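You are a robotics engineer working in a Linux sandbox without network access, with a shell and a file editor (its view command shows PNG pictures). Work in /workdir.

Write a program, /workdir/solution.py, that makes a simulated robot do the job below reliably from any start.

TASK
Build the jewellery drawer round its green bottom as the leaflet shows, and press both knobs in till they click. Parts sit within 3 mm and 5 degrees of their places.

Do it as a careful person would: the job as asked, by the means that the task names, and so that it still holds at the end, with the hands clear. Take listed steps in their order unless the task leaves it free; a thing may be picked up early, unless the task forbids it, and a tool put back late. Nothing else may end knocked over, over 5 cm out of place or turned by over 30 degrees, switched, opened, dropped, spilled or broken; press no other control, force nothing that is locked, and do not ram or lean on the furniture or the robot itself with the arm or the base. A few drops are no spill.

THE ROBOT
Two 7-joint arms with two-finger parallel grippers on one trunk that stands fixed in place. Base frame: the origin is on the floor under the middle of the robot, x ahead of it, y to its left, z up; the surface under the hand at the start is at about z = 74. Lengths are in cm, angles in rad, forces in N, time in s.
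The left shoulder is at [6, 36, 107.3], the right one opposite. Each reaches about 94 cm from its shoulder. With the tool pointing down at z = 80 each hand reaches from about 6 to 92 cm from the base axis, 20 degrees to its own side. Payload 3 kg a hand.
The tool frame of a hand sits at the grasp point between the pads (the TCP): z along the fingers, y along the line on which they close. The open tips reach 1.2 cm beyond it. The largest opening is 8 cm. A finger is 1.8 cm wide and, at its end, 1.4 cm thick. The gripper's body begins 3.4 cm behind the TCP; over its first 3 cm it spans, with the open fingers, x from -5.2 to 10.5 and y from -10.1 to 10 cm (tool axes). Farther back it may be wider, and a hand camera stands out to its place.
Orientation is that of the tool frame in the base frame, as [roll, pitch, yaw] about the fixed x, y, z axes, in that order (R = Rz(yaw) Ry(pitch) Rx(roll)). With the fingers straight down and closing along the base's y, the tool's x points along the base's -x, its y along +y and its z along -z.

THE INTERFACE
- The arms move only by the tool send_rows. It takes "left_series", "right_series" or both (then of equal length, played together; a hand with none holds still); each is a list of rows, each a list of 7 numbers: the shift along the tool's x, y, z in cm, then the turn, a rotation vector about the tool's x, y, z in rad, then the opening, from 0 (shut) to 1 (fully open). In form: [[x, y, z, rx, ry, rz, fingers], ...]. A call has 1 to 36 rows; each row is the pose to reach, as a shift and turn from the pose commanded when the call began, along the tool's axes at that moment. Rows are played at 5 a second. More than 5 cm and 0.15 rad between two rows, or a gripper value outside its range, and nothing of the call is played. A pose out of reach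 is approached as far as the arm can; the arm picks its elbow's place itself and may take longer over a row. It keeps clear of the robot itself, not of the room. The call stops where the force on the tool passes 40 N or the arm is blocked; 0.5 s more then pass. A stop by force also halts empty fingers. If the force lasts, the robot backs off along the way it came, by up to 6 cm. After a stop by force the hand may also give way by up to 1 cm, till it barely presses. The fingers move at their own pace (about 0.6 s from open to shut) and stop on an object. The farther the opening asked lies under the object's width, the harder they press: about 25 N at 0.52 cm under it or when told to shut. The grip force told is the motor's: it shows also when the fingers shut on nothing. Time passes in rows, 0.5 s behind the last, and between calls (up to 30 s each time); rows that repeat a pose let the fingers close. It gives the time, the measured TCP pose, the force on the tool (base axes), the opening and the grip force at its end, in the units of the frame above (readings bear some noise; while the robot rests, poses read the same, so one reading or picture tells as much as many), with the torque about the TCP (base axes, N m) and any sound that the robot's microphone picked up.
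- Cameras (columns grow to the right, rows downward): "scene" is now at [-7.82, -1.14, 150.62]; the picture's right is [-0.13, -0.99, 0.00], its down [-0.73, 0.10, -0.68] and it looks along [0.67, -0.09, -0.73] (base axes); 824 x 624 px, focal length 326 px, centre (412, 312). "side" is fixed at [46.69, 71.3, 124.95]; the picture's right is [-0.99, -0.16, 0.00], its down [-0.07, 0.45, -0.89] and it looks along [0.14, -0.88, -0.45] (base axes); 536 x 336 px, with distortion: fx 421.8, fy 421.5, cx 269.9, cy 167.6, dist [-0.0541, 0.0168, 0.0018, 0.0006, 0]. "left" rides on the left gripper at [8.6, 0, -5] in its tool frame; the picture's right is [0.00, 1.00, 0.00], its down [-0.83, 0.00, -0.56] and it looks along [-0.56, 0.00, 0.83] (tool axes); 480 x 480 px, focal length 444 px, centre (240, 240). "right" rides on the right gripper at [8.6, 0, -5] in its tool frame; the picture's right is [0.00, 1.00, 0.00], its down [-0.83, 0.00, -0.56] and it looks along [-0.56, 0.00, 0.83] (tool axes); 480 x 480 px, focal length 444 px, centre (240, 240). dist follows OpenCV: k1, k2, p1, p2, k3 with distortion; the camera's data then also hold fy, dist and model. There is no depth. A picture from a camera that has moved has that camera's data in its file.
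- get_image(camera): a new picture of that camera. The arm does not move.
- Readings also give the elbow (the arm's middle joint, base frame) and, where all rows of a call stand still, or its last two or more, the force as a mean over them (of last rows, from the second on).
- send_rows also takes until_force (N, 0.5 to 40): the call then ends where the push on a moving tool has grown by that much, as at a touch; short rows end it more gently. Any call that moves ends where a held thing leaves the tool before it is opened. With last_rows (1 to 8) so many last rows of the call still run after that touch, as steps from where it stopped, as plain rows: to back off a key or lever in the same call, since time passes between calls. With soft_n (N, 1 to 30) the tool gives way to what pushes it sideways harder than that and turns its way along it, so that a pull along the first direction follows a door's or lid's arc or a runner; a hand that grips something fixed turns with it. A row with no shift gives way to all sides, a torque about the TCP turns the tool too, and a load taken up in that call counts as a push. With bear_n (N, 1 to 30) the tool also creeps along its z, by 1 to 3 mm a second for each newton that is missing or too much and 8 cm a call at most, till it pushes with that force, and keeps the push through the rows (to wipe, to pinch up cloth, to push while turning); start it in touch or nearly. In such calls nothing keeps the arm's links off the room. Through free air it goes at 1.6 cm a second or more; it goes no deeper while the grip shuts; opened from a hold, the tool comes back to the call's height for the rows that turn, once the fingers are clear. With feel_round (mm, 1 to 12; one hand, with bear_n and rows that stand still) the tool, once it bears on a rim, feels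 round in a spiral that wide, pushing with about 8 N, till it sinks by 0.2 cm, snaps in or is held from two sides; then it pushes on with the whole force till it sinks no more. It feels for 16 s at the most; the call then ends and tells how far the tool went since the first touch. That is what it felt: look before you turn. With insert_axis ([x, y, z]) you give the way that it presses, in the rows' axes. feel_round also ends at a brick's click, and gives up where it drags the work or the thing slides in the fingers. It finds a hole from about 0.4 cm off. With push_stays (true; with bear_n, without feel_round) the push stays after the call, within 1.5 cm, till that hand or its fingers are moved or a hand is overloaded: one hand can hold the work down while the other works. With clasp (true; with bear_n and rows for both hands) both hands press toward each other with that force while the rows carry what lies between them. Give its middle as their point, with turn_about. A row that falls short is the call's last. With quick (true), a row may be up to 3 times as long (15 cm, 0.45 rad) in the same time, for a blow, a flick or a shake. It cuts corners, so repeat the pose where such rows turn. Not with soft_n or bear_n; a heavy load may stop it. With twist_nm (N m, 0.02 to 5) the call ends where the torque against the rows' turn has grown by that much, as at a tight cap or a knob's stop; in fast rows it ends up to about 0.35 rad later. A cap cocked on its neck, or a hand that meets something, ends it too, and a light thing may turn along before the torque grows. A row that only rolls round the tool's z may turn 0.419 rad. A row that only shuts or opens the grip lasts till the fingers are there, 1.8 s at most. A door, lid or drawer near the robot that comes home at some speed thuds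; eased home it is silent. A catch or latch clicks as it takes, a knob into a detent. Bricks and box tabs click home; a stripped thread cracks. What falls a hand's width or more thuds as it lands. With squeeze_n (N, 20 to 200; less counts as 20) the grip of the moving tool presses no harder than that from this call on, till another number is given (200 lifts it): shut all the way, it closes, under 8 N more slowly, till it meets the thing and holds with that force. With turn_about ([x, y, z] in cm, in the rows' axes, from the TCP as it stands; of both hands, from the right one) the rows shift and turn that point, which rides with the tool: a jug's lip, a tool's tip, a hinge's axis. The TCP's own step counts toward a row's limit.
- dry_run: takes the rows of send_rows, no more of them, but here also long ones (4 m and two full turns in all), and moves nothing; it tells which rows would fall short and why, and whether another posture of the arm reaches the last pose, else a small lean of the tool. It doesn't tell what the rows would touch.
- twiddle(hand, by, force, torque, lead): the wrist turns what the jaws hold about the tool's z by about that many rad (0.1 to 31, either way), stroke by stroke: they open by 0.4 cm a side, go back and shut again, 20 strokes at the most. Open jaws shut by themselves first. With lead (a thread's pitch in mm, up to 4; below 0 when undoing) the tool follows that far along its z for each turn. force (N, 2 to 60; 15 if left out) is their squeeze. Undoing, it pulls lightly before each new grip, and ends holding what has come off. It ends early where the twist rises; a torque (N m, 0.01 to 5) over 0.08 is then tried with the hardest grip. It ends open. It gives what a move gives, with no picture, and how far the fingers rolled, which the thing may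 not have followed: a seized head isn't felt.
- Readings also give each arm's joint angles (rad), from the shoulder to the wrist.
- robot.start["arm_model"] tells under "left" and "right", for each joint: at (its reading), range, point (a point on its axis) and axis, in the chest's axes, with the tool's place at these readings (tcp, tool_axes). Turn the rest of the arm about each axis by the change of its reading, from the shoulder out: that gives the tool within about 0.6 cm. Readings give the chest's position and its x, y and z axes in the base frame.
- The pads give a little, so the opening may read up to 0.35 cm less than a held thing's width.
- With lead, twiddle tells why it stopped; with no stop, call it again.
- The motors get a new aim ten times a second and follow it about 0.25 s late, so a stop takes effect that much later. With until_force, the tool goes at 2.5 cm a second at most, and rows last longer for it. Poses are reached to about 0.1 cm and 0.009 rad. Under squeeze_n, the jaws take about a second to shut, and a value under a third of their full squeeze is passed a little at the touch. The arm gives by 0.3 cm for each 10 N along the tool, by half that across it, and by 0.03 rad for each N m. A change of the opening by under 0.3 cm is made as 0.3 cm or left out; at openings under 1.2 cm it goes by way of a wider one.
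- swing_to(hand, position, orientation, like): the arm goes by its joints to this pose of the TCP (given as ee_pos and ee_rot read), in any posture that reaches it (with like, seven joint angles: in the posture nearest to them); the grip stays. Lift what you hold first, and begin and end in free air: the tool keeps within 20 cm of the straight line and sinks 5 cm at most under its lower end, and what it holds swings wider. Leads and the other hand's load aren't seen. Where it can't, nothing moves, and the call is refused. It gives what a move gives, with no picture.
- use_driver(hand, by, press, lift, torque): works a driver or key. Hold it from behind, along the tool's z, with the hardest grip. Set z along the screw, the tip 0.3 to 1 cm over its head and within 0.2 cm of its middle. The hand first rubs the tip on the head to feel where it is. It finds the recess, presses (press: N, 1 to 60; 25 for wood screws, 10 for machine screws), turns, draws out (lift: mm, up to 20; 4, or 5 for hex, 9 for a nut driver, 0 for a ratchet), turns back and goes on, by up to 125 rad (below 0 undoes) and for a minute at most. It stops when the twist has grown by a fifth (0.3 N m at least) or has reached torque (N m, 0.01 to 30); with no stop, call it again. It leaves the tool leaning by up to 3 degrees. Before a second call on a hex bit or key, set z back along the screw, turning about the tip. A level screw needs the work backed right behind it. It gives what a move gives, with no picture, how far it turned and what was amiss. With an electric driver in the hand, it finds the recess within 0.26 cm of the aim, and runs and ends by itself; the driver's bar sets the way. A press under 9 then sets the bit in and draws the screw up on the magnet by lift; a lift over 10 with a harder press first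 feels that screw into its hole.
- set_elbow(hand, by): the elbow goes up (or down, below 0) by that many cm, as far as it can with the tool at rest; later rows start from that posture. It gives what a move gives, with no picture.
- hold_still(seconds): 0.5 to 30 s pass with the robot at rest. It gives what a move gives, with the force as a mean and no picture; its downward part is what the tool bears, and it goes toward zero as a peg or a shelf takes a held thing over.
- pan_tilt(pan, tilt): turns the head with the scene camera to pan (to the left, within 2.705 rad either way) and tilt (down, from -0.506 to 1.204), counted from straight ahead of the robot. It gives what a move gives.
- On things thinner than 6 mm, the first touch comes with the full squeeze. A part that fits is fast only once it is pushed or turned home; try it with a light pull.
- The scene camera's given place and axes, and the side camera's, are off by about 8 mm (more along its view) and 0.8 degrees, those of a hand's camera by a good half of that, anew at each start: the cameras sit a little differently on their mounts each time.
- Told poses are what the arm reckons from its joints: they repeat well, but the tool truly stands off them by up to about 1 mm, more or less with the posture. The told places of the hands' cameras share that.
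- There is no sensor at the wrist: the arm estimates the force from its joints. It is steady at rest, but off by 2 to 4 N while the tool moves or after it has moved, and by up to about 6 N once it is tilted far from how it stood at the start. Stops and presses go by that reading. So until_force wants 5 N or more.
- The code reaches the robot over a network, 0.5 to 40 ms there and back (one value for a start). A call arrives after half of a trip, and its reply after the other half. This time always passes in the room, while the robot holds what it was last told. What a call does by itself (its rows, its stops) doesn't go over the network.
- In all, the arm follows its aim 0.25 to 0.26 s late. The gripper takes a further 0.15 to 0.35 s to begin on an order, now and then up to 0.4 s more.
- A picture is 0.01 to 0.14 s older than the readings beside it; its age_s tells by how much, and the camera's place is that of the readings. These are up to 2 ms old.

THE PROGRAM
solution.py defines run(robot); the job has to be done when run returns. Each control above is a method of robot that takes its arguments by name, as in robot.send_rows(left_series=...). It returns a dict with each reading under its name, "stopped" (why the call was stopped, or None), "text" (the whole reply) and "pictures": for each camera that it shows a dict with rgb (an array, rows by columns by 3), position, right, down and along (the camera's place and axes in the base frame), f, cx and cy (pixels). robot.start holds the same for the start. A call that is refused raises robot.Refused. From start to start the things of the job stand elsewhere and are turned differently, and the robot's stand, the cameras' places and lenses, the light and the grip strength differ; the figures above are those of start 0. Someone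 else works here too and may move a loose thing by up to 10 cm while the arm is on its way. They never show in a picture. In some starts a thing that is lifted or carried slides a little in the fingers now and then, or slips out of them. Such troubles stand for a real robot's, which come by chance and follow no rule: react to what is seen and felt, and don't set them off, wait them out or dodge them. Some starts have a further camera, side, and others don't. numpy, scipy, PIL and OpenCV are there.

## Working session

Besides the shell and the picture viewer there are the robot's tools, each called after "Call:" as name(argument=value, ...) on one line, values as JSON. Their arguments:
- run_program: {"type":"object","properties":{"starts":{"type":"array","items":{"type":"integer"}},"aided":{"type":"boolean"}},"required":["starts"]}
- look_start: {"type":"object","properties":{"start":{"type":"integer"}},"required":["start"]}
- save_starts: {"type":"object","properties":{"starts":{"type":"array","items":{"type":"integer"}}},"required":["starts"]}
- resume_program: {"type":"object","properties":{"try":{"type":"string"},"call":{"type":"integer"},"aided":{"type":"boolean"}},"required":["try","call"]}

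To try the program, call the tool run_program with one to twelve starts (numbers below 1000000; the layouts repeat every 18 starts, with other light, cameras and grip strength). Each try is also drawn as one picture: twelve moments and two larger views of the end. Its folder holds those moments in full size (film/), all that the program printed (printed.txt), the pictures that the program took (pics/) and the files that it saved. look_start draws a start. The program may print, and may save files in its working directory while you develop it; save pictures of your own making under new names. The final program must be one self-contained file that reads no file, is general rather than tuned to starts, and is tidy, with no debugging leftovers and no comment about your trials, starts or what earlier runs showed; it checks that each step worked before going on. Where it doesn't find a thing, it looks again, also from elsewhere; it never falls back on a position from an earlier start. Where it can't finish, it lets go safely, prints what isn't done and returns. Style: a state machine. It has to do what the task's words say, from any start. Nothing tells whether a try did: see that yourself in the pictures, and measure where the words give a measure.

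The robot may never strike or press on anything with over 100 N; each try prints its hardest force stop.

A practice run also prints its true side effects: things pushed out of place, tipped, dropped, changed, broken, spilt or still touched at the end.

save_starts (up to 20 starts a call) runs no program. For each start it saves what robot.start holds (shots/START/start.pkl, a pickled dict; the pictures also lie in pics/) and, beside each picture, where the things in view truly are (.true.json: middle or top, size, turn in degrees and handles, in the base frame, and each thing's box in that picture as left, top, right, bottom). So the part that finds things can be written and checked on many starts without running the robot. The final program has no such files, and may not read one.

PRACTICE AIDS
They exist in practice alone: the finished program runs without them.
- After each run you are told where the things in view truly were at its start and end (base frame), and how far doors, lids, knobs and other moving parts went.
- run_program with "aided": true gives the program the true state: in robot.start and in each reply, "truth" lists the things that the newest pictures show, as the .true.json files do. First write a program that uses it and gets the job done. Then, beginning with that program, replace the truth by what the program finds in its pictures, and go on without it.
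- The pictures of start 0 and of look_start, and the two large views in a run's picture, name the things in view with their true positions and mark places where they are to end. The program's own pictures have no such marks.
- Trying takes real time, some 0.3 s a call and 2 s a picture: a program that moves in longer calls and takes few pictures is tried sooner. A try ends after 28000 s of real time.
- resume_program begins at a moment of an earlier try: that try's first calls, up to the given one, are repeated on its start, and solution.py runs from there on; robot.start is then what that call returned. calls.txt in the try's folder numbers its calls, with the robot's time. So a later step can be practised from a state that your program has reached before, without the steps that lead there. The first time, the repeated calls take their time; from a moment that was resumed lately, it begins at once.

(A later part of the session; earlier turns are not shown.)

```bash
cd /workdir && ls -la dev && wc -l dev/p*.py && cat dev/p0*.py dev/p1*.py
```

```text
total 208
drwxr-xr-x 2 agent agent  4096 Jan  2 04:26 .
drwxr-xr-x 8 agent agent  4096 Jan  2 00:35 ..
-rw-r--r-- 1 agent agent  3017 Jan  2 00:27 ba.py
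-rw-r--r-- 1 agent agent  2739 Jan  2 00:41 base0.py
-rwxr-xr-x 1 agent agent   872 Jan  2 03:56 build.py
-rw-r--r-- 1 agent agent   341 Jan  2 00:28 cal3.pkl
-rw-r--r-- 1 agent agent   394 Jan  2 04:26 ctx.py
-rw-r--r-- 1 agent agent  2092 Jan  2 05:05 dbg.py
-rw-r--r-- 1 agent agent   596 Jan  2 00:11 ex1.py
-rw-r--r-- 1 agent agent  2752 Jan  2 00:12 ex2.py
-rw-r--r-- 1 agent agent  2531 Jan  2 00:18 ex3.py
-rw-r--r-- 1 agent agent  1519 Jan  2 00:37 ex4.py
-rw-r--r-- 1 agent agent  2217 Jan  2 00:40 ex5.py
-rw-r--r-- 1 agent agent  1905 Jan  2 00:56 ex6.py
-rw-r--r-- 1 agent agent  5828 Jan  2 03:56 hook.py
-rw-r--r-- 1 agent agent  1044 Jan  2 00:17 layouts.py
-rw-r--r-- 1 agent agent  1629 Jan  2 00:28 meas.py
-rw-r--r-- 1 agent agent   830 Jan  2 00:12 mont.py
-rw-r--r-- 1 agent agent  3323 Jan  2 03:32 off.py
-rw-r--r-- 1 agent agent  2653 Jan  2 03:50 p0_math.py
-rw-r--r-- 1 agent agent 17521 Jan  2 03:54 p1_shapes.py
-rw-r--r-- 1 agent agent 22127 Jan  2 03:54 p2_vision.py
-rw-r--r-- 1 agent agent  9768 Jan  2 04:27 p3_arm.py
-rw-r--r-- 1 agent agent 22410 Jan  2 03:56 p4_plan.py
-rw-r--r-- 1 agent agent 33724 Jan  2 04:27 p5_job.py
-rw-r--r-- 1 agent agent  2003 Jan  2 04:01 score.py
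-rw-r--r-- 1 agent agent   306 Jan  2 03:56 sub.py
   106 dev/p0_math.py
   396 dev/p1_shapes.py
   398 dev/p2_vision.py
   190 dev/p3_arm.py
   438 dev/p4_plan.py
   677 dev/p5_job.py
  2205 total
"""Builds the jewellery drawer round its green bottom, in the order of the leaflet.

Every part has a solid model. The hand cameras are calibrated on a first survey, the models are
found in the survey by colour and then fitted to the edges in close pictures: on the table, in
the fingers and in the drawer. A state machine fetches, fits and checks one part after another.

Lengths are in cm, angles in rad, forces in N; poses are 4 x 4 matrices.
"""
import collections
import enum
import functools
import itertools
import re
from dataclasses import dataclass, field, replace

import cv2
import numpy as np
from scipy import ndimage
from scipy.linalg import eigvalsh
from scipy.optimize import least_squares, linprog
from scipy.spatial import ConvexHull, cKDTree
from scipy.spatial.transform import Rotation

TABLE = 74.0
X, Y, Z = np.eye(3)


class Trouble(Exception):
    """A step did not work out; the text says what was seen or felt."""


class Lost(Trouble):
    """A thing is no longer where it is taken to be."""

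    def __init__(self, thing, what):
        super().__init__(f"the {thing.kind} {what}")
        self.thing = thing


# ------------------------------------------------------------------------------------------ poses

def pose_of(position=(0, 0, 0), turn=(0, 0, 0)):
    pose = np.eye(4)
    pose[:3, :3] = Rotation.from_rotvec(turn).as_matrix()
    pose[:3, 3] = position
    return pose


def shift(x=0.0, y=0.0, z=0.0):
    return pose_of((x, y, z))


def spin(axis, angle):
    return pose_of(turn=np.multiply(axis, angle))


def inverse(pose):
    return np.linalg.inv(pose)


def carry(pose, points):
    return np.asarray(points) @ pose[:3, :3].T + pose[:3, 3]


def turn_of(pose):
    return Rotation.from_matrix(pose[:3, :3]).as_rotvec()


def yaw_of(pose):
    return np.arctan2(pose[1, 0], pose[0, 0])


def wrap(angle):
    return (angle + np.pi) % (2 * np.pi) - np.pi


def norm(vectors):
    return np.linalg.norm(vectors, axis=-1)


def unit(vectors):
    return vectors / np.maximum(norm(vectors), 1e-9)[..., None]


def apart(first, second):
    """Distance and angle between two poses."""
    step = inverse(first) @ second
    return norm(step[:3, 3]), norm(turn_of(step))


def nudged(pose, step, centre):
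    """The pose after a shift (step[:3]) and a turn (step[3:]) about a centre."""
    return pose_of(centre + step[:3], step[3:]) @ pose_of(-centre) @ pose


def level(pose):
    return pose_of(pose[:3, 3], yaw_of(pose) * Z)


def mean_pose(poses):
    poses = np.array(poses)
    return pose_of(poses[:, :3, 3].mean(0), Rotation.from_matrix(poses[:, :3, :3]).mean().as_rotvec())


DOWN = spin(Y, np.pi)

# ----------------------------------------------------------------------------------------- shapes

COLOURS = {  # ranges of redness, blueness and brightness, of surfaces that face upward
    "mat": ((-0.06, 0.06), (-0.03, 0.04), (-0.8, 0.5)),
    "green": ((-0.2, 0.05), (-0.22, -0.11), (-0.8, 0.05)),
    "wood": ((0.2, 0.43), (-0.27, -0.08), (0.54, 1.2)),
    "tan": ((0.35, 0.44), (-0.3, -0.23), (0.25, 0.55)),
    "brown": ((0.48, 0.62), (-0.25, -0.12), (-0.35, 0.2)),
    "orange": ((0.56, 0.71), (-0.44, -0.3), (-0.05, 0.42)),
    "red": ((0.6, 1.3), (0.0, 0.18), (-0.7, 0.35)),
    "white": ((0.18, 0.36), (-0.1, 0.04), (0.0, 1.1)),
    "black": ((0.1, 0.5), (-0.18, 0.15), (-3.0, -0.75)),
}
TINTS = {  # the same, of surfaces in any light
    "green": ((-0.2, 0.1), (-0.25, -0.05), (-4, 2)),
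    "wood": ((0.15, 0.52), (-0.33, -0.07), (-4, 2)),
    "tan": ((0.3, 0.52), (-0.36, -0.12), (-4, 2)),
    "brown": ((0.45, 0.7), (-0.34, -0.07), (-4, 0.6)),
    "orange": ((0.57, 0.8), (-0.52, -0.18), (-4, 2)),
    "red": ((0.4, 1.3), (-0.02, 0.2), (-4, 2)),
    "white": ((-1, 1), (-1, 1), (-4, 2)),
    "black": ((0.05, 0.5), (-0.25, 0.1), (-4, -0.4)),
}


class Hull:
    """A convex solid."""

    def __init__(self, corners):
        self.corners = np.array(corners, float)
        planes = ConvexHull(self.corners).equations
        planes = planes[np.unique(planes.round(4) + 0.0, axis=0, return_index=True)[1]]
        self.normals, self.limits = planes[:, :3], -planes[:, 3]

    def distance(self, points):
        """How far points lie outside (roughly so off the edges); below zero they are inside."""
        return (points @ self.normals.T - self.limits).max(-1)

    def span(self, points, ways, grow=0.0):
        """Where the lines points + t * ways enter and leave the solid."""
        rate = ways @ self.normals.T
        rate = np.where(np.abs(rate) < 1e-9, 1e-9, rate)
        meet = (self.limits + grow - points @ self.normals.T) / rate
        return np.where(rate < 0, meet, -np.inf).max(-1), np.where(rate > 0, meet, np.inf).min(-1)

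    def moved(self, pose):
        return Hull(carry(pose, self.corners))


def box(x, y, z):
    """A block; each extent is a (low, high) pair or a half width."""
    return Hull(list(itertools.product(*[e if np.ndim(e) else (-e, e) for e in (x, y, z)])))


def loft(*sections):
    """The solid through level outlines, each given as (points, height)."""
    return Hull([(x, y, height) for outline, height in sections for x, y in outline])


def ring(radius, half_x=0.0, half_y=0.0):
    """A circle, or a rectangle with round corners."""
    angles = (np.arange(16) + 0.5) * np.pi / 8
    return [(radius * np.cos(a) + half_x * np.sign(np.cos(a)),
             radius * np.sin(a) + half_y * np.sign(np.sin(a))) for a in angles]


def turned(*profile):
    """A round solid through (diameter, height) pairs."""
    return loft(*[(ring(0.505 * diameter), height) for diameter, height in profile])


def dovetail(neck, wide, depth, low=0.8, high=5.0):
    """A tapered dovetail with its neck at y = 0, widening toward +y."""
    def outline(less):
        return [(s * (w - less) / 2, y) for s in (-1, 1)
                for w, y in ((neck - (wide - neck) * 0.04 / depth, -0.04), (wide, depth))]
    return loft((outline(0.22), low), (outline(0.0), high))


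def facing(hull, x, y, angle):
    return hull.moved(shift(x, y) @ spin(Z, angle))


class Shape:
    """Convex solids less convex cuts; painted names the solids that have the colour, if not all."""

    def __init__(self, solids, cuts=(), colour="wood", bevel=0.0, painted=None):
        self.solids, self.cuts, self.colour, self.bevel = list(solids), list(cuts), colour, bevel
        self.painted = painted or self.solids
        self.corners = np.vstack([solid.corners for solid in self.solids])
        self.low, self.high = self.corners.min(0), self.corners.max(0)
        self.middle, self.size = (self.low + self.high) / 2, self.high - self.low
        self.bounds = box(*zip(self.low, self.high))

    def distance(self, points):
        return np.min([solid.distance(points) for solid in self.solids], axis=0)

    def contains(self, points):
        inside = self.distance(points) < 0
        for cut in self.cuts:
            inside &= cut.distance(points) > 0
        return inside

    def hides(self, points, eye):
        """Which of the points cannot be seen from the eye through this shape."""
        ways = unit(eye - points)
        enter, leave = self.bounds.span(points, ways)
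        near = np.flatnonzero((leave > enter) & (leave > 0) & (enter < norm(eye - points)))
        hidden = np.zeros(len(points), bool)
        if len(near):
            hollows = [cut.span(points[near], ways[near], 0.01) for cut in self.cuts]
            for solid in self.solids:
                enter, leave = solid.span(points[near], ways[near], -0.005)
                enter = np.maximum(enter, 0.0)
                struck = leave - enter > 0.03
                for start, end in hollows:
                    struck &= (start > enter) | (end < leave)
                hidden[near] |= struck
        return hidden

    def skin(self):
        """Points spread over the bounding block."""
        return wire([self.bounds], 0.7)

    def filling(self):
        """Points spread through the inside."""
        points = np.random.default_rng(0).uniform(self.low, self.high, (400, 3))
        return points[self.contains(points)]

    def centroid(self):
        points = np.random.default_rng(0).uniform(self.low, self.high, (20000, 3))
        return points[self.contains(points)].mean(0)

    def edges(self):
        """Rows of [point, tangent, normals of its two faces, their widths lost to a bevel]."""
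        faces = [(normal, limit, hull) for hull in self.solids + self.cuts
                 for normal, limit in zip(hull.normals, hull.limits)]
        quarters = np.array([(-1, -1), (-1, 1), (1, -1), (1, 1)])
        spacing = np.clip(self.size.max() / 30, 0.12, 0.35)
        rows = []
        for (first, limit1, hull1), (second, limit2, hull2) in itertools.combinations(faces, 2):
            if abs(first @ second) > 0.998:
                continue
            tangent = unit(np.cross(first, second))
            dual = np.linalg.inv([first, second, tangent])
            origin = dual @ [limit1, limit2, 0]
            starts, ends = zip(*[hull.span(origin, tangent, 1e-4) for hull in (hull1, hull2)])
            length = min(ends) - max(starts)
            if length < 0.1:
                continue
            count = int(max(np.ceil(length / spacing), min(4, length / 0.09)))
            points = origin + np.outer(max(starts) + length * (np.arange(count) + 0.5) / count, tangent)
            filled = self.contains(points[:, None] + 0.008 * unit(quarters @ dual.T[:2]))
            for point, fill in zip(points, filled):
                if fill.sum() in (1, 3):
                    ridge = fill.sum() == 1
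                    signs = -quarters[fill.argmax()] if ridge else quarters[fill.argmin()]
                    normals = [signs[0] * first, signs[1] * second]
                    bevel = self.bevel * (hull1 is hull2 is self.solids[0])
                    rows.append([point, tangent, *normals, *np.multiply(normals, bevel)])
        return np.array(rows)

    def tints(self):
        """For each edge, the lowest and highest hues that the surface beside it may have."""
        painted = np.min([solid.distance(self.edges[:, 0]) for solid in self.painted], axis=0) < 0.01
        return np.where(painted[:, None], np.ravel(TINTS[self.colour], "F"), np.ravel(TINTS["wood"], "F"))


def make_face():
    cuts = [box(9.7, (0.4, 1), (-1, 0.55))]
    for side in (-1, 1):
        cuts += [facing(dovetail(0.66, 0.98, 0.72, high=5.02), 9.8 * side, 0.8, np.pi),
                 facing(dovetail(0.64, 0.88, 0.52, high=5.02), 5.8 * side, -0.8, 0)]
        cuts += [facing(cut, 3.2 * side, 0.8, np.pi) for cut in GROOVE]
    return Shape([box(11.3, 0.8, (0, 5))], cuts, "brown", 0.08)


def make_side(inward):
    turn = inward * np.pi / 2
    cuts = [box((0.1 * inward, inward), (-7.0, 5.62), (-1, 0.55)),
            facing(dovetail(0.64, 0.88, 0.52, high=5.02), 0.5 * inward, 5.7, turn)]
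    cuts += [facing(cut, 0.5 * inward, -0.7, turn) for cut in GROOVE]
    tail = facing(dovetail(0.6, 0.96, 0.75), 0, -6.55, np.pi)
    return Shape([box(0.5, (-6.55, 7.3), (0, 5)), tail], cuts, "wood", 0.06)


def make_end():
    cuts = [box(9.3, (-1, -0.1), (-1, 0.55))]
    cuts += [facing(cut, u, -0.5, 0) for u in (-3.2, 3.2) for cut in GROOVE]
    tails = [facing(dovetail(0.6, 0.86, 0.55), 9.25 * side, 0, -side * np.pi / 2) for side in (-1, 1)]
    return Shape([box(9.25, 0.5, (0, 5))] + tails, cuts, "wood", 0.06)


def make_roll():
    arch = [(0.9 * np.cos(a), 1.8 + 0.9 * np.sin(a)) for a in np.linspace(0, np.pi, 9)]
    section = arch + [(-0.9, 0), (0.9, 0)]
    return Shape([Hull([(x, y, z) for x in (-2.85, 2.85) for y, z in section])], colour="red")


def make_pillow():
    rounded = [(ring(0.7 * np.cos(a), 0.6, 1.75), 2.95 + 0.7 * np.sin(a)) for a in (0, 0.45, 0.9, 1.35)]
    cushion = loft((ring(0.7, 0.6, 1.75), 0.3), *rounded)
    return Shape([cushion, box(2.85, 2.75, (0, 0.4))], colour="red", painted=[cushion])


def make_bottom():
    felt = box(9.25, 5.85, (0.4, 0.52))
    return Shape([felt, box(9.65, 6.25, (0, 0.5))], colour="green", painted=[felt])


def make_leaflet():
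    def prism(*section):
        return Hull([(x, y, z) for x in (-21.2, 21.2) for y, z in section])
    return Shape([prism((0, 0), (15.2, 26.4), (26, 0))], colour="white",
                 painted=[prism((0, 0), (4, 7), (4, 0))])


def make_pull():
    outline = [(side * x, y) for side in (-1, 1) for x, y in ((0.6, -1), (0.8, -0.6), (0.3, 0.5))]
    tail = facing(dovetail(0.6, 0.84, 0.5, low=0, high=4.2), 0, 0.5, 0)
    return Shape([loft((outline, 0), (outline, 4.2)), tail])


def make_fingers(gap):
    """The fingers in the tool frame, two solids each."""
    def section(side, half, thick, depth):
        return [(x, side * (gap / 2 + y)) for x in (-half, half) for y in (0, thick)], depth
    return [loft(*[section(side, *size) for size in sizes]) for side in (-1, 1)
            for sizes in ([(0.65, 1.4, 1.15), (0.9, 1.4, 0.85), (0.9, 1.4, -0.6)],
                          [(0.9, 1.4, -0.55), (1.05, 2.5, -2.2), (1.05, 2.6, -3.4)])]


def wire(solids, spacing):
    """Points along all lines between the corners of each solid."""
    lines = [np.linspace(a, b, 2 + int(norm(b - a) / spacing))
             for solid in solids for a, b in itertools.combinations(solid.corners, 2)]
    points = np.vstack(lines)
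    return points[np.unique(np.rint(points * 2 / spacing), axis=0, return_index=True)[1]]


PALM = [Hull([(s * x, y, -h) for s in (-1, 1) for x, h in ((1.85, 3.4), (2.3, 4.5), (2.3, 10.5))
              for y in (-10.2, 10.2)]),
        Hull([(x, y, -h) for x, h in ((9.4, 4.9), (10.6, 6.5), (7, 4.9), (2, 6), (2, 9), (9, 8.5))
              for y in (-1.4, 1.4)]),
        box((-5.2, -2), 1.6, (-8, -4.5))]
WRIST = [box(4.5, 4.5, (-14, -10)), box(6, 6, (-28, -14))]


@functools.lru_cache(maxsize=None)
def hand_points(gap):
    """Points all over the hand in the tool frame, and the room that each of them needs."""
    groups = [wire(make_fingers(gap), 0.35), wire(PALM, 0.9), wire(WRIST, 2.5)]
    return np.vstack(groups), np.repeat([0.08, 0.35, 1.0], [len(group) for group in groups])


GROOVE = [box(0.34, (-0.1, 0.33), (0.3, 5.1))]
SHAPES = {
    "bottom": make_bottom(),
    "face": make_face(),
    "left side": make_side(1),
    "right side": make_side(-1),
    "end": make_end(),
    "long divider": Shape([box(9.6, 0.3, (0, 2.5))],
                          [box((u - 0.34, u + 0.34), 1, (1.25, 3)) for u in (-3.2, 3.2)], "orange", 0.05),
    "short divider": Shape([box(0.3, 6.2, (0, 2.5))], [box(1, 0.34, (-1, 1.25))], "orange", 0.05),
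    "roll": make_roll(),
    "pillow": make_pillow(),
    "cover": Shape([box(3.3, 2.75, (0.6, 1.0)), box(2.825, 2.725, (0, 0.7))], [turned((0.65, -1), (0.65, 2))]),
    "knob": Shape([turned((1.05, 0.76), (1.3, 0.98), (1.3, 1.87)), turned((1.05, 0.6), (1.05, 0.78)),
                   turned((0.35, 0), (0.55, 0.1), (0.55, 0.62))], colour="black"),
    "pull": make_pull(),
    "stand": Shape([box(4, 1.5, (0, 1.15))],
                   [box((x - 0.37, x + 0.37), 0.37, (0.3, 2)) for x in (-2.5, 2.5)], "tan"),
    "leaflet": make_leaflet(),
}
LIKE_TURNED = {"bottom": 2, "long divider": 2, "short divider": 2, "roll": 2, "pillow": 2, "cover": 2, "knob": 8}
GYRATION = 6.2  # the mean radius at which the bottom rubs on the mat
STANDING, RACKED = shift(z=TABLE), shift(z=TABLE + 0.3)
LYING = shift(z=TABLE + 0.65) @ spin(Y, np.pi / 2 + 0.025) @ shift(z=-1.425)


@dataclass(eq=False)
class Thing:
    """A steady thing rests flat at a known height; failures are the (arm, grip) pairs that did not work."""
    kind: str
    pose: np.ndarray
    shape: Shape = None
    steady: bool = True
    failures: list = field(default_factory=list)

    def __post_init__(self):
        self.shape = self.shape or SHAPES[self.kind]

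    @property
    def middle(self):
        return carry(self.pose, self.shape.middle)

    @property
    def upright(self):
        return self.pose[2, 2] > 0.95

    @property
    def skin(self):
        return carry(self.pose, self.shape.skin)

    @property
    def corners(self):
        return carry(self.pose, self.shape.corners)

    def distance(self, points):
        return self.shape.distance(carry(inverse(self.pose), points))

    def overlap(self, other):
        """The share of this thing that lies inside another."""
        return np.mean(other.distance(carry(self.pose, self.shape.filling)) < 0)


def room(points, scene, margins=0.0):
    """The least distance from points to the things of a scene, less each point's margin."""
    least = 4.0
    margins = np.broadcast_to(margins, len(points))
    for thing in scene:
        local = carry(inverse(thing.pose), points)
        near = (abs(local - thing.shape.middle) - thing.shape.size / 2).max(1) - margins < least
        if near.any():
            least = min(least, (thing.shape.distance(local[near]) - margins[near]).min())
    return least


def surface(points, scene):
    """The height of the table or of what stands on it, under each of the points."""
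    heights = np.full(len(points), TABLE)
    for thing in scene:
        local = carry(inverse(thing.pose), points * [1, 1, 0])
        for solid in thing.shape.solids:
            enter, leave = solid.span(local, thing.pose[2, :3])
            heights = np.where(leave > enter, np.maximum(heights, leave), heights)
    return heights


def hand_room(tool, gap, scene):
    """How much room the hand has to spare at a pose; below zero it would touch something."""
    points, margins = hand_points(round(min(gap, 8), 1))
    points = carry(tool, points)
    return min(room(points, scene, margins), (points[:, 2] - margins).min() + 0.1 - TABLE)



def on_table(shape, pose):
    """The pose lowered till the shape meets the table, with its centroid over the origin."""
    x, y, _ = carry(pose, shape.centroid)
    return shift(-x, -y, TABLE - carry(pose, shape.corners)[:, 2].min()) @ pose


def tipping(shape, stance, way=None):
    """How far a shape on the table can be tilted, toward one side or toward any, and still fall back."""
    corners = carry(stance, shape.corners) - carry(stance, shape.centroid)
    rim = ConvexHull(corners[corners[:, 2] < corners[:, 2].min() + 0.04, :2], qhull_options="QJ").equations
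    share = 1 if way is None else np.maximum(rim[:, :2] @ way[:2], 1e-6)
    return np.arctan2((-rim[:, 2] / share).min(), -corners[:, 2].min())


@functools.lru_cache(maxsize=None)
def stances(kind):
    """The ways in which a kind of thing can come to rest on the table, the most upright first."""
    shape = SHAPES[kind]
    if kind in ("knob", "bottom"):
        return [LYING, on_table(shape, DOWN)] if kind == "knob" else [STANDING]
    found = [on_table(shape, STANDING)]
    for normal in sorted(Hull(shape.corners).normals, key=lambda normal: normal[2]):
        axis = np.cross(normal, -Z)
        stance = on_table(shape, spin(unit(axis) if norm(axis) > 1e-3 else X, np.arccos(np.clip(-normal[2], -1, 1))))
        alike = [stance[2, :3] * [sign, sign, 1] for sign in (1, -1)[:LIKE_TURNED.get(kind, 1)]]
        top_heavy = normal[2] > 0.9 and shape.size[2] > shape.size.min()
        if (tipping(shape, stance) > 0.11 and not top_heavy
                and max(up @ other[2, :3] for up in alike for other in found) < 0.99):
            found.append(stance)
    return found


def settled(shape, pose, scene):
    """The pose that a shape takes when it is let down on the table and on what stands there."""
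    points = wire(shape.solids, 0.6)
    for _ in range(2):
        centre = carry(pose, shape.centroid)
        levers = carry(pose, points) - centre
        above = centre[2] + levers[:, 2] - surface(centre + levers - 0.3 * unit(levers), scene)
        rise, slope_x, slope_y = linprog([1, 0, 0], -np.c_[np.ones(len(levers)), levers[:, :2]], above,
                                         bounds=[(None, None), (-0.5, 0.5), (-0.5, 0.5)]).x
        pose = nudged(pose, np.r_[0, 0, rise, np.arctan([slope_y, -slope_x]), 0], centre)
    return pose
```

```bash
cd /workdir && cat dev/p2*.py
```

```text
# ----------------------------------------------------------------------------------------- vision

HUES = np.array([[1, -1, 0], [0, -1, 1], [1 / 3] * 3], np.float32).T


def likeness(hues, low, high):
    """How well hues keep within their ranges, from 0 to 1."""
    beyond = np.maximum(np.maximum(low - hues, hues - high), 0) / np.float32([0.05, 0.03, 0.08])
    return np.exp(-0.5 * (beyond * beyond).sum(-1))


def sample(image, pixels):
    """The image's values at an array of pixel positions."""
    flat = np.asarray(pixels, np.float32).reshape(-1, 2)
    padded = np.vstack([flat, np.zeros((-len(flat) % 1024, 2), np.float32)]).reshape(-1, 1024, 2)
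    values = cv2.remap(image, padded, None, cv2.INTER_LINEAR, borderMode=cv2.BORDER_REPLICATE)
    return values.reshape(-1, *image.shape[2:])[:len(flat)].reshape(*pixels.shape[:-1], *image.shape[2:])


class View:
    """A picture of a hand camera, with the place that it was taken from."""

    def __init__(self, picture, arm):
        self.arm, self.tool, self.told = arm, arm.pose, told_pose(picture)
        self.rgb = np.ascontiguousarray(picture["rgb"], np.uint8)
        self.focal = picture["f"]
        self.centre = np.array([picture["cx"], picture["cy"]]) - 0.5
        self.fingers = Thing("fingers", arm.pose, Shape(make_fingers(arm.gap)))
        self.load = self.fingers

    @property
    def camera(self):
        return self.told @ self.arm.correction

    def smooth(self):
        return cv2.GaussianBlur(self.rgb.astype(np.float32), (0, 0), 0.7)

    def project(self, points):
        """Pixel positions and depths of points."""
        local = carry(inverse(self.camera), points)
        depth = np.maximum(local[..., 2], 1e-3)
        return self.centre + self.focal * local[..., :2] / depth[..., None], depth

    def shows(self, pixels, margin=3):
        return ((pixels > margin) & (pixels < np.array(self.rgb.shape[1::-1]) - 1 - margin)).all(-1)

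    def clear(self):
        """Mask of the pixels that the fingers leave free."""
        mask = np.ones(self.rgb.shape[:2], np.uint8)
        for solid in self.fingers.shape.solids:
            pixels = self.project(carry(self.tool, solid.corners))[0]
            cv2.fillConvexPoly(mask, cv2.convexHull(pixels.astype(np.int32)), 0)
        return cv2.erode(mask, np.ones((25, 25), np.uint8))

    def hues(self):
        """Redness, blueness and brightness of each pixel, as logarithms relative to the mat."""
        colours = np.log(self.smooth + 4)
        red, green, blue = colours.transpose(2, 0, 1)
        mat = (green - red > 0.14) & (blue - red > 0.14) & (green - blue < 0.12) & (self.clear > 0)
        if mat.sum() > 8000:
            self.arm.mat = np.median(colours[mat], axis=0)
        return (colours - self.arm.mat.astype(np.float32)) @ HUES

    def likeness(self, colour):
        """How well each pixel fits a colour."""
        low, high = np.array(COLOURS[colour], np.float32).T
        return np.maximum(likeness(self.hues, low, high), (self.smooth[..., 1] > 238) & (high[2] > 1))

    def outline(self, things, scene):
        """The edge points of things that show here: rows of point, tangent, tints and a silhouette flag."""
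        eye = self.camera[:3, 3]
        found = []
        for thing in things:
            edges = thing.shape.edges @ thing.pose[:3, :3].T
            point, tangent, first, second, bevel1, bevel2 = edges.transpose(1, 0, 2)
            point = point + thing.pose[:3, 3]
            sight = unit(eye - point)
            front1, front2 = (first * sight).sum(1), (second * sight).sum(1)
            rim = (front1 > 0) != (front2 > 0)
            crease = (front1 > 0) & (front2 > 0) & ((first * second).sum(1) < 0.8)
            share = np.where(rim, (front1 > 0) == (front1 + front2 > 0), 0.5)[:, None]
            inset = point - share * bevel1 - (1 - share) * bevel2
            keep = (rim | crease) & self.shows(self.project(point)[0]) & (abs((tangent * sight).sum(1)) < 0.97)
            tangent = tangent * np.copysign(1, (np.cross(sight, tangent) * (first + second)).sum(1))[:, None]
            found.append(np.c_[point, inset, tangent, thing.shape.tints, rim][keep])
        found = np.vstack(found)
        for other in {*things, *scene, self.fingers, self.load}:
            back = inverse(other.pose)
            found = found[~other.shape.hides(carry(back, found[:, :3]), carry(back, eye))]
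        return found[:, 3:]

    def motion(self, trace):
        """Where edge points show, the way across their edges, and how their shifts move them that way."""
        pixels, depth = self.project(trace[:, :3])
        across = unit(self.project(trace[:, :3] + 0.01 * trace[:, 3:6])[0] - pixels)[:, ::-1] * [1, -1]
        local = np.c_[across, -(across * (pixels - self.centre)).sum(1) / self.focal]
        return pixels, across, (local * (self.focal / depth)[:, None]) @ self.camera[:3, :3].T

    def profiles(self, trace, radius):
        """From -radius to radius pixels across edge points: slope, contrast and how well the colour suits."""
        pixels, across, _ = self.motion(trace)
        grid = (pixels[:, None, None] + across[:, None, None] * np.arange(-radius - 3, radius + 4)[:, None, None]
                + (across[:, ::-1] * [1, -1])[:, None, None] * np.array([-2.0, 0.0, 2.0])[:, None])
        colours = sample(self.smooth, grid).mean(2)
        slope = norm(colours[:, 4:-2] - colours[:, 2:-4])
        suits = likeness(sample(self.hues, grid).mean(2), trace[:, None, 6:9], trace[:, None, 9:12])
        suits = np.maximum(suits, (colours.max(2) > 245) & (trace[:, 11:12] > 1))
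        suits = np.minimum(suits[:, :-6], np.maximum(suits[:, 6:], trace[:, 12:]))
        return slope, slope / (20 + norm(colours[:, 3:-3])), 0.2 + 0.8 * suits


def freedom(shifts, turns, axes=np.eye(4)):
    """The spread of a pose as six twists: two loose shifts and a loose turn, then the tight ones.

    shifts and turns are standard deviations along and about the x, y and z of the given axes.
    """
    twists = np.kron(np.eye(2), axes[:3, :3]) * np.r_[shifts, turns]
    by_shift, by_turn = np.argsort(shifts)[::-1], 3 + np.argsort(turns)[::-1]
    return twists[:, [*by_shift[:2], by_turn[0], by_shift[2], *by_turn[1:]]]


def resting(place, yaw, height=0.06):
    """The freedom of a thing that stands on a level surface."""
    return freedom((place, place, min(height, 0.9 * place)), (1e-5, 1e-5, yaw))


class Fit:
    """Moves a rigid group of things till its edges lie on those in the views.

    support is the share of the edges that are seen where they should be; weakest is that share
    among the edges that pin down the least certain of the loose shifts.
    """

    CONTRAST = 0.05

    def __init__(self, things, views, spread, scene=()):
        self.things, self.views, self.spread, self.scene = things, views, spread, scene
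        self.start = [thing.pose for thing in things]
        self.centre = np.mean([thing.middle for thing in things], axis=0)
        self.support = self.weakest = 0.0
        self.set(np.zeros(6))
        if self.count >= 12:
            self.set(self.search())
            for width in (2.5, 1.6, 1.2, 1.0):
                self.set(self.refine(width), trace=False)

    def set(self, amounts, trace=True):
        before = self.things[0].pose
        self.amounts, self.step = amounts, self.spread @ amounts
        for thing, start in zip(self.things, self.start):
            thing.pose = nudged(start, self.step, self.centre)
        if trace:
            traces = [(view, view.outline(self.things, self.scene)) for view in self.views]
            self.traces = [pair for pair in traces if len(pair[1])]
            self.count = sum(len(trace) for _, trace in traces)
        else:
            step = self.things[0].pose @ inverse(before)
            for _, trace in self.traces:
                trace[:, :3], trace[:, 3:6] = carry(step, trace[:, :3]), trace[:, 3:6] @ step[:3, :3].T

    def gradient(self, view, trace):
        """How many pixels each edge point moves for each freedom, and for each cm across its edge."""
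        motion = view.motion(trace)[2]
        return np.c_[motion, np.cross(trace[:, :3] - self.centre - self.step[:3], motion)] @ self.spread, norm(motion)

    def search(self):
        """Tries a grid over the three loose freedoms."""
        traces = [(view, trace[::max(1, self.count // 500)]) for view, trace in self.traces]
        slopes = np.vstack([self.gradient(view, trace)[0][:, :3] for view, trace in traces])
        ranges = 2.5 * np.percentile(abs(slopes), 95, axis=0)
        steps = np.clip(np.ceil(ranges / 1.5), 1, 9).astype(int)
        radius = int(min(2.5 * abs(slopes).sum(1).max() + 4, 120))
        _, contrast, suits = np.hstack([view.profiles(trace, radius) for view, trace in traces])
        peaks = suits * (contrast >= ndimage.maximum_filter1d(contrast, 3)) * contrast / (contrast + 2 * self.CONTRAST)
        blur = max(1.2, 0.5 * (ranges / steps).max())
        reach = np.arange(-int(2.5 * blur), int(2.5 * blur) + 1)
        merit = np.max([np.roll(peaks, k, 1) * np.exp(-0.5 * (k / blur) ** 2) for k in reach], axis=0)
        grid = np.array(list(itertools.product(*[np.linspace(-2.5, 2.5, 2 * n + 1) for n in steps])))
        columns = np.clip(np.rint(grid @ slopes.T).astype(int) + radius, 0, 2 * radius)
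        scores = merit[np.arange(len(merit)), columns].mean(1) - 0.002 * (grid ** 2).sum(1)
        return np.r_[grid[scores.argmax()], 0, 0, 0]

    def refine(self, width):
        """One robust least-squares step on the edges that lie within some widths."""
        if not self.traces:
            return self.amounts
        gradient, pixels = map(np.concatenate, zip(*[self.gradient(view, trace) for view, trace in self.traces]))
        slope, contrast, suits = np.hstack([view.profiles(trace, 10) for view, trace in self.traces])
        scale = np.minimum(width * np.maximum(pixels / 30, 1.0), 4.0)
        peak = (slope[:, 1:-1] >= slope[:, :-2]) & (slope[:, 1:-1] > slope[:, 2:])
        nearness = np.exp(-0.5 * (np.arange(-9, 10) / scale[:, None]) ** 2)
        rows, best = np.arange(len(slope)), 1 + (peak * np.sqrt(contrast * suits)[:, 1:-1] * nearness).argmax(1)
        before, top, after = (slope[rows, best + k] for k in (-1, 0, 1))
        offset = best - 10 + np.clip(0.5 * (after - before) / np.maximum(2 * top - before - after, 1e-6), -1, 1)
        strength = contrast[rows, best] ** 2 / (contrast[rows, best] ** 2 + self.CONTRAST ** 2)
        hit = suits[rows, best] * strength * np.exp(-0.5 * (offset / scale) ** 2)
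        weighted = gradient.T * hit / (6 * (0.4 ** 2 + (0.012 * pixels) ** 2))
        shifts = gradient[:, :2] / pixels[:, None] / norm(self.spread[:, :2].T)
        self.support = hit.mean()
        self.weakest = eigvalsh(shifts.T * hit @ shifts, shifts.T @ shifts + 0.2 * np.eye(2))[0]
        return self.amounts + np.linalg.solve(np.eye(6) + weighted @ gradient, weighted @ offset - self.amounts)

    def ground(self):
        """Puts the things back at the height that they are known to have."""
        for thing in self.things:
            thing.pose = shift(z=-self.step[2]) @ thing.pose
        return self

    def undo(self):
        for thing, start in zip(self.things, self.start):
            thing.pose = start


def refit(thing, views, scene, reach, lengthwise=0.0):
    """Measures a thing that lies within about the reach of its pose, or some more along its length."""
    size = thing.shape.size
    length = thing.pose[:3, size.argmax()]
    axes, turn = spin(Z, np.arctan2(length[1], length[0])), min(2.5 * reach / size.max(), 0.2)
    along = max(reach, lengthwise * norm(length[:2]))
    if thing.steady:
        return Fit([thing], views, freedom((along, reach, min(0.09, 0.9 * reach)), (1e-5, 1e-5, turn), axes), scene).ground()
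    roll, less = min(1.5 * reach / np.median(size), 0.2), 0.3 * reach
    for shifts, turns in (((along, reach, less), (0.3 * roll, 0.3 * turn, turn)),
                          ((0.9 * less, less, reach), (roll, 0.3 * turn, 0.3 * turn)),
                          ((less, 0.9 * less, reach), (0.3 * turn, turn, 0.3 * turn)),
                          ((less, less, 0.9 * less), (0.3 * roll, 0.3 * turn, 0.3 * turn))):
        fit = Fit([thing], views, freedom(shifts, turns, axes), scene)
    return fit


def calibrate(arm, views):
    """Finds how the camera truly sits on the hand, from features that the views share."""
    sift, matcher = cv2.SIFT_create(nfeatures=900, contrastThreshold=0.015), cv2.BFMatcher()
    features = []
    for view in views:
        spots, marks = sift.detectAndCompute(cv2.cvtColor(view.rgb, cv2.COLOR_RGB2GRAY), view.clear)
        pixels = np.array([spot.pt for spot in spots]).reshape(-1, 2) - 0.25
        features.append((np.c_[(pixels - view.centre) / view.focal, np.ones(len(spots))], marks))
    pairs = []
    for i, j in itertools.combinations(range(len(views)), 2):
        if min(len(features[i][0]), len(features[j][0])) > 2:
            pairs += [(i, j, *features[i][0][best.queryIdx], *features[j][0][best.trainIdx])
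                      for best, next_best in matcher.knnMatch(features[i][1], features[j][1], k=2)
                      if best.distance < 0.72 * next_best.distance]
    if len(pairs) < 60:
        raise Trouble(f"the {arm.name} camera shows too little to be calibrated")
    pairs = np.array(pairs)
    first, second = pairs[:, :2].astype(int).T
    told = np.array([view.told for view in views])

    def misses(values, scale):
        cameras = told @ pose_of(values[:3], values[3:] / 50)
        ray1 = np.einsum("nij,nj->ni", cameras[first, :3, :3], pairs[:, 2:5])
        ray2 = np.einsum("nij,nj->ni", cameras[second, :3, :3], pairs[:, 5:8])
        base = unit(cameras[first, :3, 3] - cameras[second, :3, 3])
        plane1, plane2 = np.cross(base, ray1), np.cross(base, ray2)
        miss = views[0].focal * (plane1 * ray2).sum(1) / np.hypot(norm(plane1), norm(plane2))
        return np.r_[miss / np.hypot(miss, scale), 0.3 * values]

    values = np.zeros(6)
    for scale in (10, 4, 1.5, 0.8):
        values = least_squares(misses, values, args=(scale,)).x
    arm.correction = pose_of(values[:3], values[3:] / 50)


class Finder:
    """Looks for things in a set of views, by their colour seen from above and then by their edges."""

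    CORNER, CELL, CELLS = np.array([22.0, -62.0]), 0.25, (360, 496)

    def __init__(self, views, mat=None):
        self.views, self.layers, self.likenesses = views, {}, {}
        self.mat = self.find_mat() if mat is None else mat

    def layer(self, colour, height):
        """A map of how much a level plane shows a colour, averaged over the views."""
        height = round(height * 3) / 3
        if (colour, height) not in self.layers:
            cells = np.indices(self.CELLS).transpose(1, 2, 0) * self.CELL + self.CORNER
            points = np.dstack([cells, np.full(self.CELLS, height)]).astype(np.float32)
            if colour not in self.likenesses:
                self.likenesses = {colour: [np.dstack([view.likeness(colour) * view.clear, view.clear])
                                            for view in self.views]}
            total = np.zeros((*self.CELLS, 2), np.float32)
            for view, likeness in zip(self.views, self.likenesses[colour]):
                pixels = view.project(points)[0].astype(np.float32)
                steepness = unit(view.camera[:3, 3] - points)[..., 2:]
                total += cv2.remap(likeness, pixels, None, cv2.INTER_LINEAR) * steepness ** 4
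            self.layers[colour, height] = total[..., 0] / np.maximum(total[..., 1], 0.05)
        return self.layers[colour, height]

    def find_mat(self):
        """The outline of the work mat, as a flat solid."""
        labels, count = ndimage.label(ndimage.binary_opening(self.layer("mat", TABLE) > 0.6, iterations=3))
        if not count:
            raise Trouble("the work mat is not in sight")
        cells = np.argwhere(labels == 1 + np.bincount(labels.ravel())[1:].argmax())
        outline = cv2.boxPoints(cv2.minAreaRect(np.float32(cells * self.CELL + self.CORNER)))
        return loft((outline, 0), (outline, 2 * TABLE))

    def guesses(self, shape, stance, scene, count):
        """The best poses by colour alone, with their scores; the stance tells the way up and the height."""
        tops, rings, centre = top_view(shape, stance)
        level = np.median(tops[:, 2])
        pitch = 1 if np.ptp(tops[:, :2], axis=0).min() < 3 else 2
        seeds = cv2.blur(self.layer(shape.colour, level), (3, 3)) > 0.25
        cells = np.argwhere(seeds[::pitch, ::pitch]) * pitch
        places = np.c_[cells * self.CELL + self.CORNER, np.full(len(cells), level - 0.15)]
        free = self.mat.distance(places) < (3.5 if shape.size.max() < 30 else -10)
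        for thing in scene:
            free &= thing.distance(places) > 0
        cells, places = cells[free], places[free]
        yaws = np.arange(0, 2 * np.pi, np.clip(0.3 / norm(tops[:, :2]).max(), 0.025, 0.3))
        scores = np.zeros((len(yaws), len(cells)), np.float32)
        for points, weight in ((tops, 1 / len(tops)), (rings, -1 / len(rings))):
            for x, y, z in points:
                layer = np.pad(self.layer(shape.colour, z), 100)
                offsets = complex(x, y) * np.exp(1j * yaws) / self.CELL + (100 + 100j)
                flat = np.rint(offsets.real).astype(int) * layer.shape[1] + np.rint(offsets.imag).astype(int)
                scores += weight * layer.ravel()[flat[:, None] + cells @ [layer.shape[1], 1]]
        best, guesses = scores.max(0), []
        while len(guesses) < count and best.max(initial=0) > 0.15:
            k = best.argmax()
            pose = shift(*places[k, :2]) @ spin(Z, yaws[scores[:, k].argmax()]) @ shift(*-centre) @ stance
            guesses.append((best[k], pose))
            best[shape.distance(carry(inverse(pose), places)) < 0.6] = 0
        return guesses

    def find(self, kinds, stance, scene):
        """The best match for any of the kinds, which share one outline, and how sure it is."""
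        best, merit = None, 0
        for score, pose in self.guesses(SHAPES[kinds[0]], stance, scene, 3):
            if score > merit:
                under = [*carry(pose, SHAPES[kinds[0]].middle)[:2], TABLE + 0.25]
                if any(other.kind == "bottom" and other.distance(under) < 0 for other in scene):
                    pose = shift(z=0.5) @ pose
                thing, support = best_turn(kinds, pose, self.views, scene)
                if score * support > merit and all(thing.overlap(other) < 0.3 for other in scene):
                    best, merit = thing, score * support
        return best, merit

    def sightings(self, kind, scene):
        """Poses at which a kind's colour shows, in any stance and also on top of things; the best first."""
        shape, found = SHAPES[kind], []
        for stance, height in itertools.product(stances(kind), (0, 1.3, 3, 5)):
            found += [(score, pose) for score, pose in self.guesses(shape, shift(z=height) @ stance, scene, 3)
                      if surface(carry(pose, shape.skin), scene).max() > TABLE + height - 0.9]
        return [pose for _, pose in sorted(found, key=lambda pair: -pair[0])]

    def match(self, kind, poses, scene):
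        """The best match from any of the poses, resting flat or leaning, and its edges' support."""
        shape, matches = SHAPES[kind], [(None, 0.0)]
        for pose in poses:
            rest = settled(shape, pose, scene)
            floor = surface(carry(pose, [shape.centroid]), scene)[0]
            flat = shift(z=floor - carry(pose, shape.corners)[:, 2].min()) @ pose
            matches.append(best_turn([kind], flat, self.views, scene, floor < TABLE + 0.6))
            if max(apart(rest, flat)) > 0.1:
                matches.append(best_turn([kind], rest, self.views, scene, False))
        return max(matches, key=lambda pair: pair[1] - 0.05 * bool(pair[0] and not pair[0].steady))


def top_view(shape, stance):
    """Points on a shape's coloured top and in a ring round it, about their centre; that centre."""
    solids = [solid.moved(stance) for solid in shape.painted]
    corners = np.vstack([solid.corners[:, :2] for solid in solids])
    low, high = corners.min(0), corners.max(0)
    grid = np.mgrid[low[0] - 1:high[0] + 1:0.11, low[1] - 1:high[1] + 1:0.11].reshape(2, -1).T
    spans = [solid.span(np.c_[grid, np.zeros(len(grid))], Z) for solid in solids]
    heights = np.max([np.where(leave > enter, leave, 0) for enter, leave in spans], axis=0)
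    tops = np.c_[grid, heights][heights > 0]
    gaps, nearest = cKDTree(tops[:, :2]).query(grid, distance_upper_bound=0.7)
    around = (gaps > 0.3) & (gaps < 0.7)
    centre, chooser, chosen = (low + high) / 2, np.random.default_rng(0), []
    rings = np.c_[grid[around], tops[nearest[around], 2]]
    for points in (tops, rings[shape.distance(carry(inverse(stance), rings)) > 0]):
        points = points - [*centre, 0]
        odds = 0.1 + (norm(points[:, :2]) / norm(points[:, :2]).max()) ** 8
        chosen.append(chooser.choice(points, 70, p=odds / odds.sum()))
    return *chosen, centre


def best_turn(kinds, pose, views, scene, steady=True):
    """Fits the kinds at the turns that look alike; gives the best thing and its edges' support."""
    upright = pose[2, 2] > 0.8
    turns = 9 if kinds[0] == ("pull" if upright else "knob") else 1 if upright and kinds[0] in LIKE_TURNED else 2
    fits = []
    for kind, k in itertools.product(kinds, range(turns)):
        shape = SHAPES[kind]
        normal = pose[:3, np.abs(pose[2, :3]).argmax()]
        axis = Z if steady else normal * np.sign(normal[2])
        start = nudged(pose, np.r_[0, 0, 0, 2 * np.pi * k / turns * axis], carry(pose, shape.middle))
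        fits.append(refit(Thing(kind, start, steady=steady), views, scene, 0.2 if steady else 0.3, shape.size.max() / 40))
    best = max(fits, key=lambda fit: fit.support)
    return best.things[0], best.support
```

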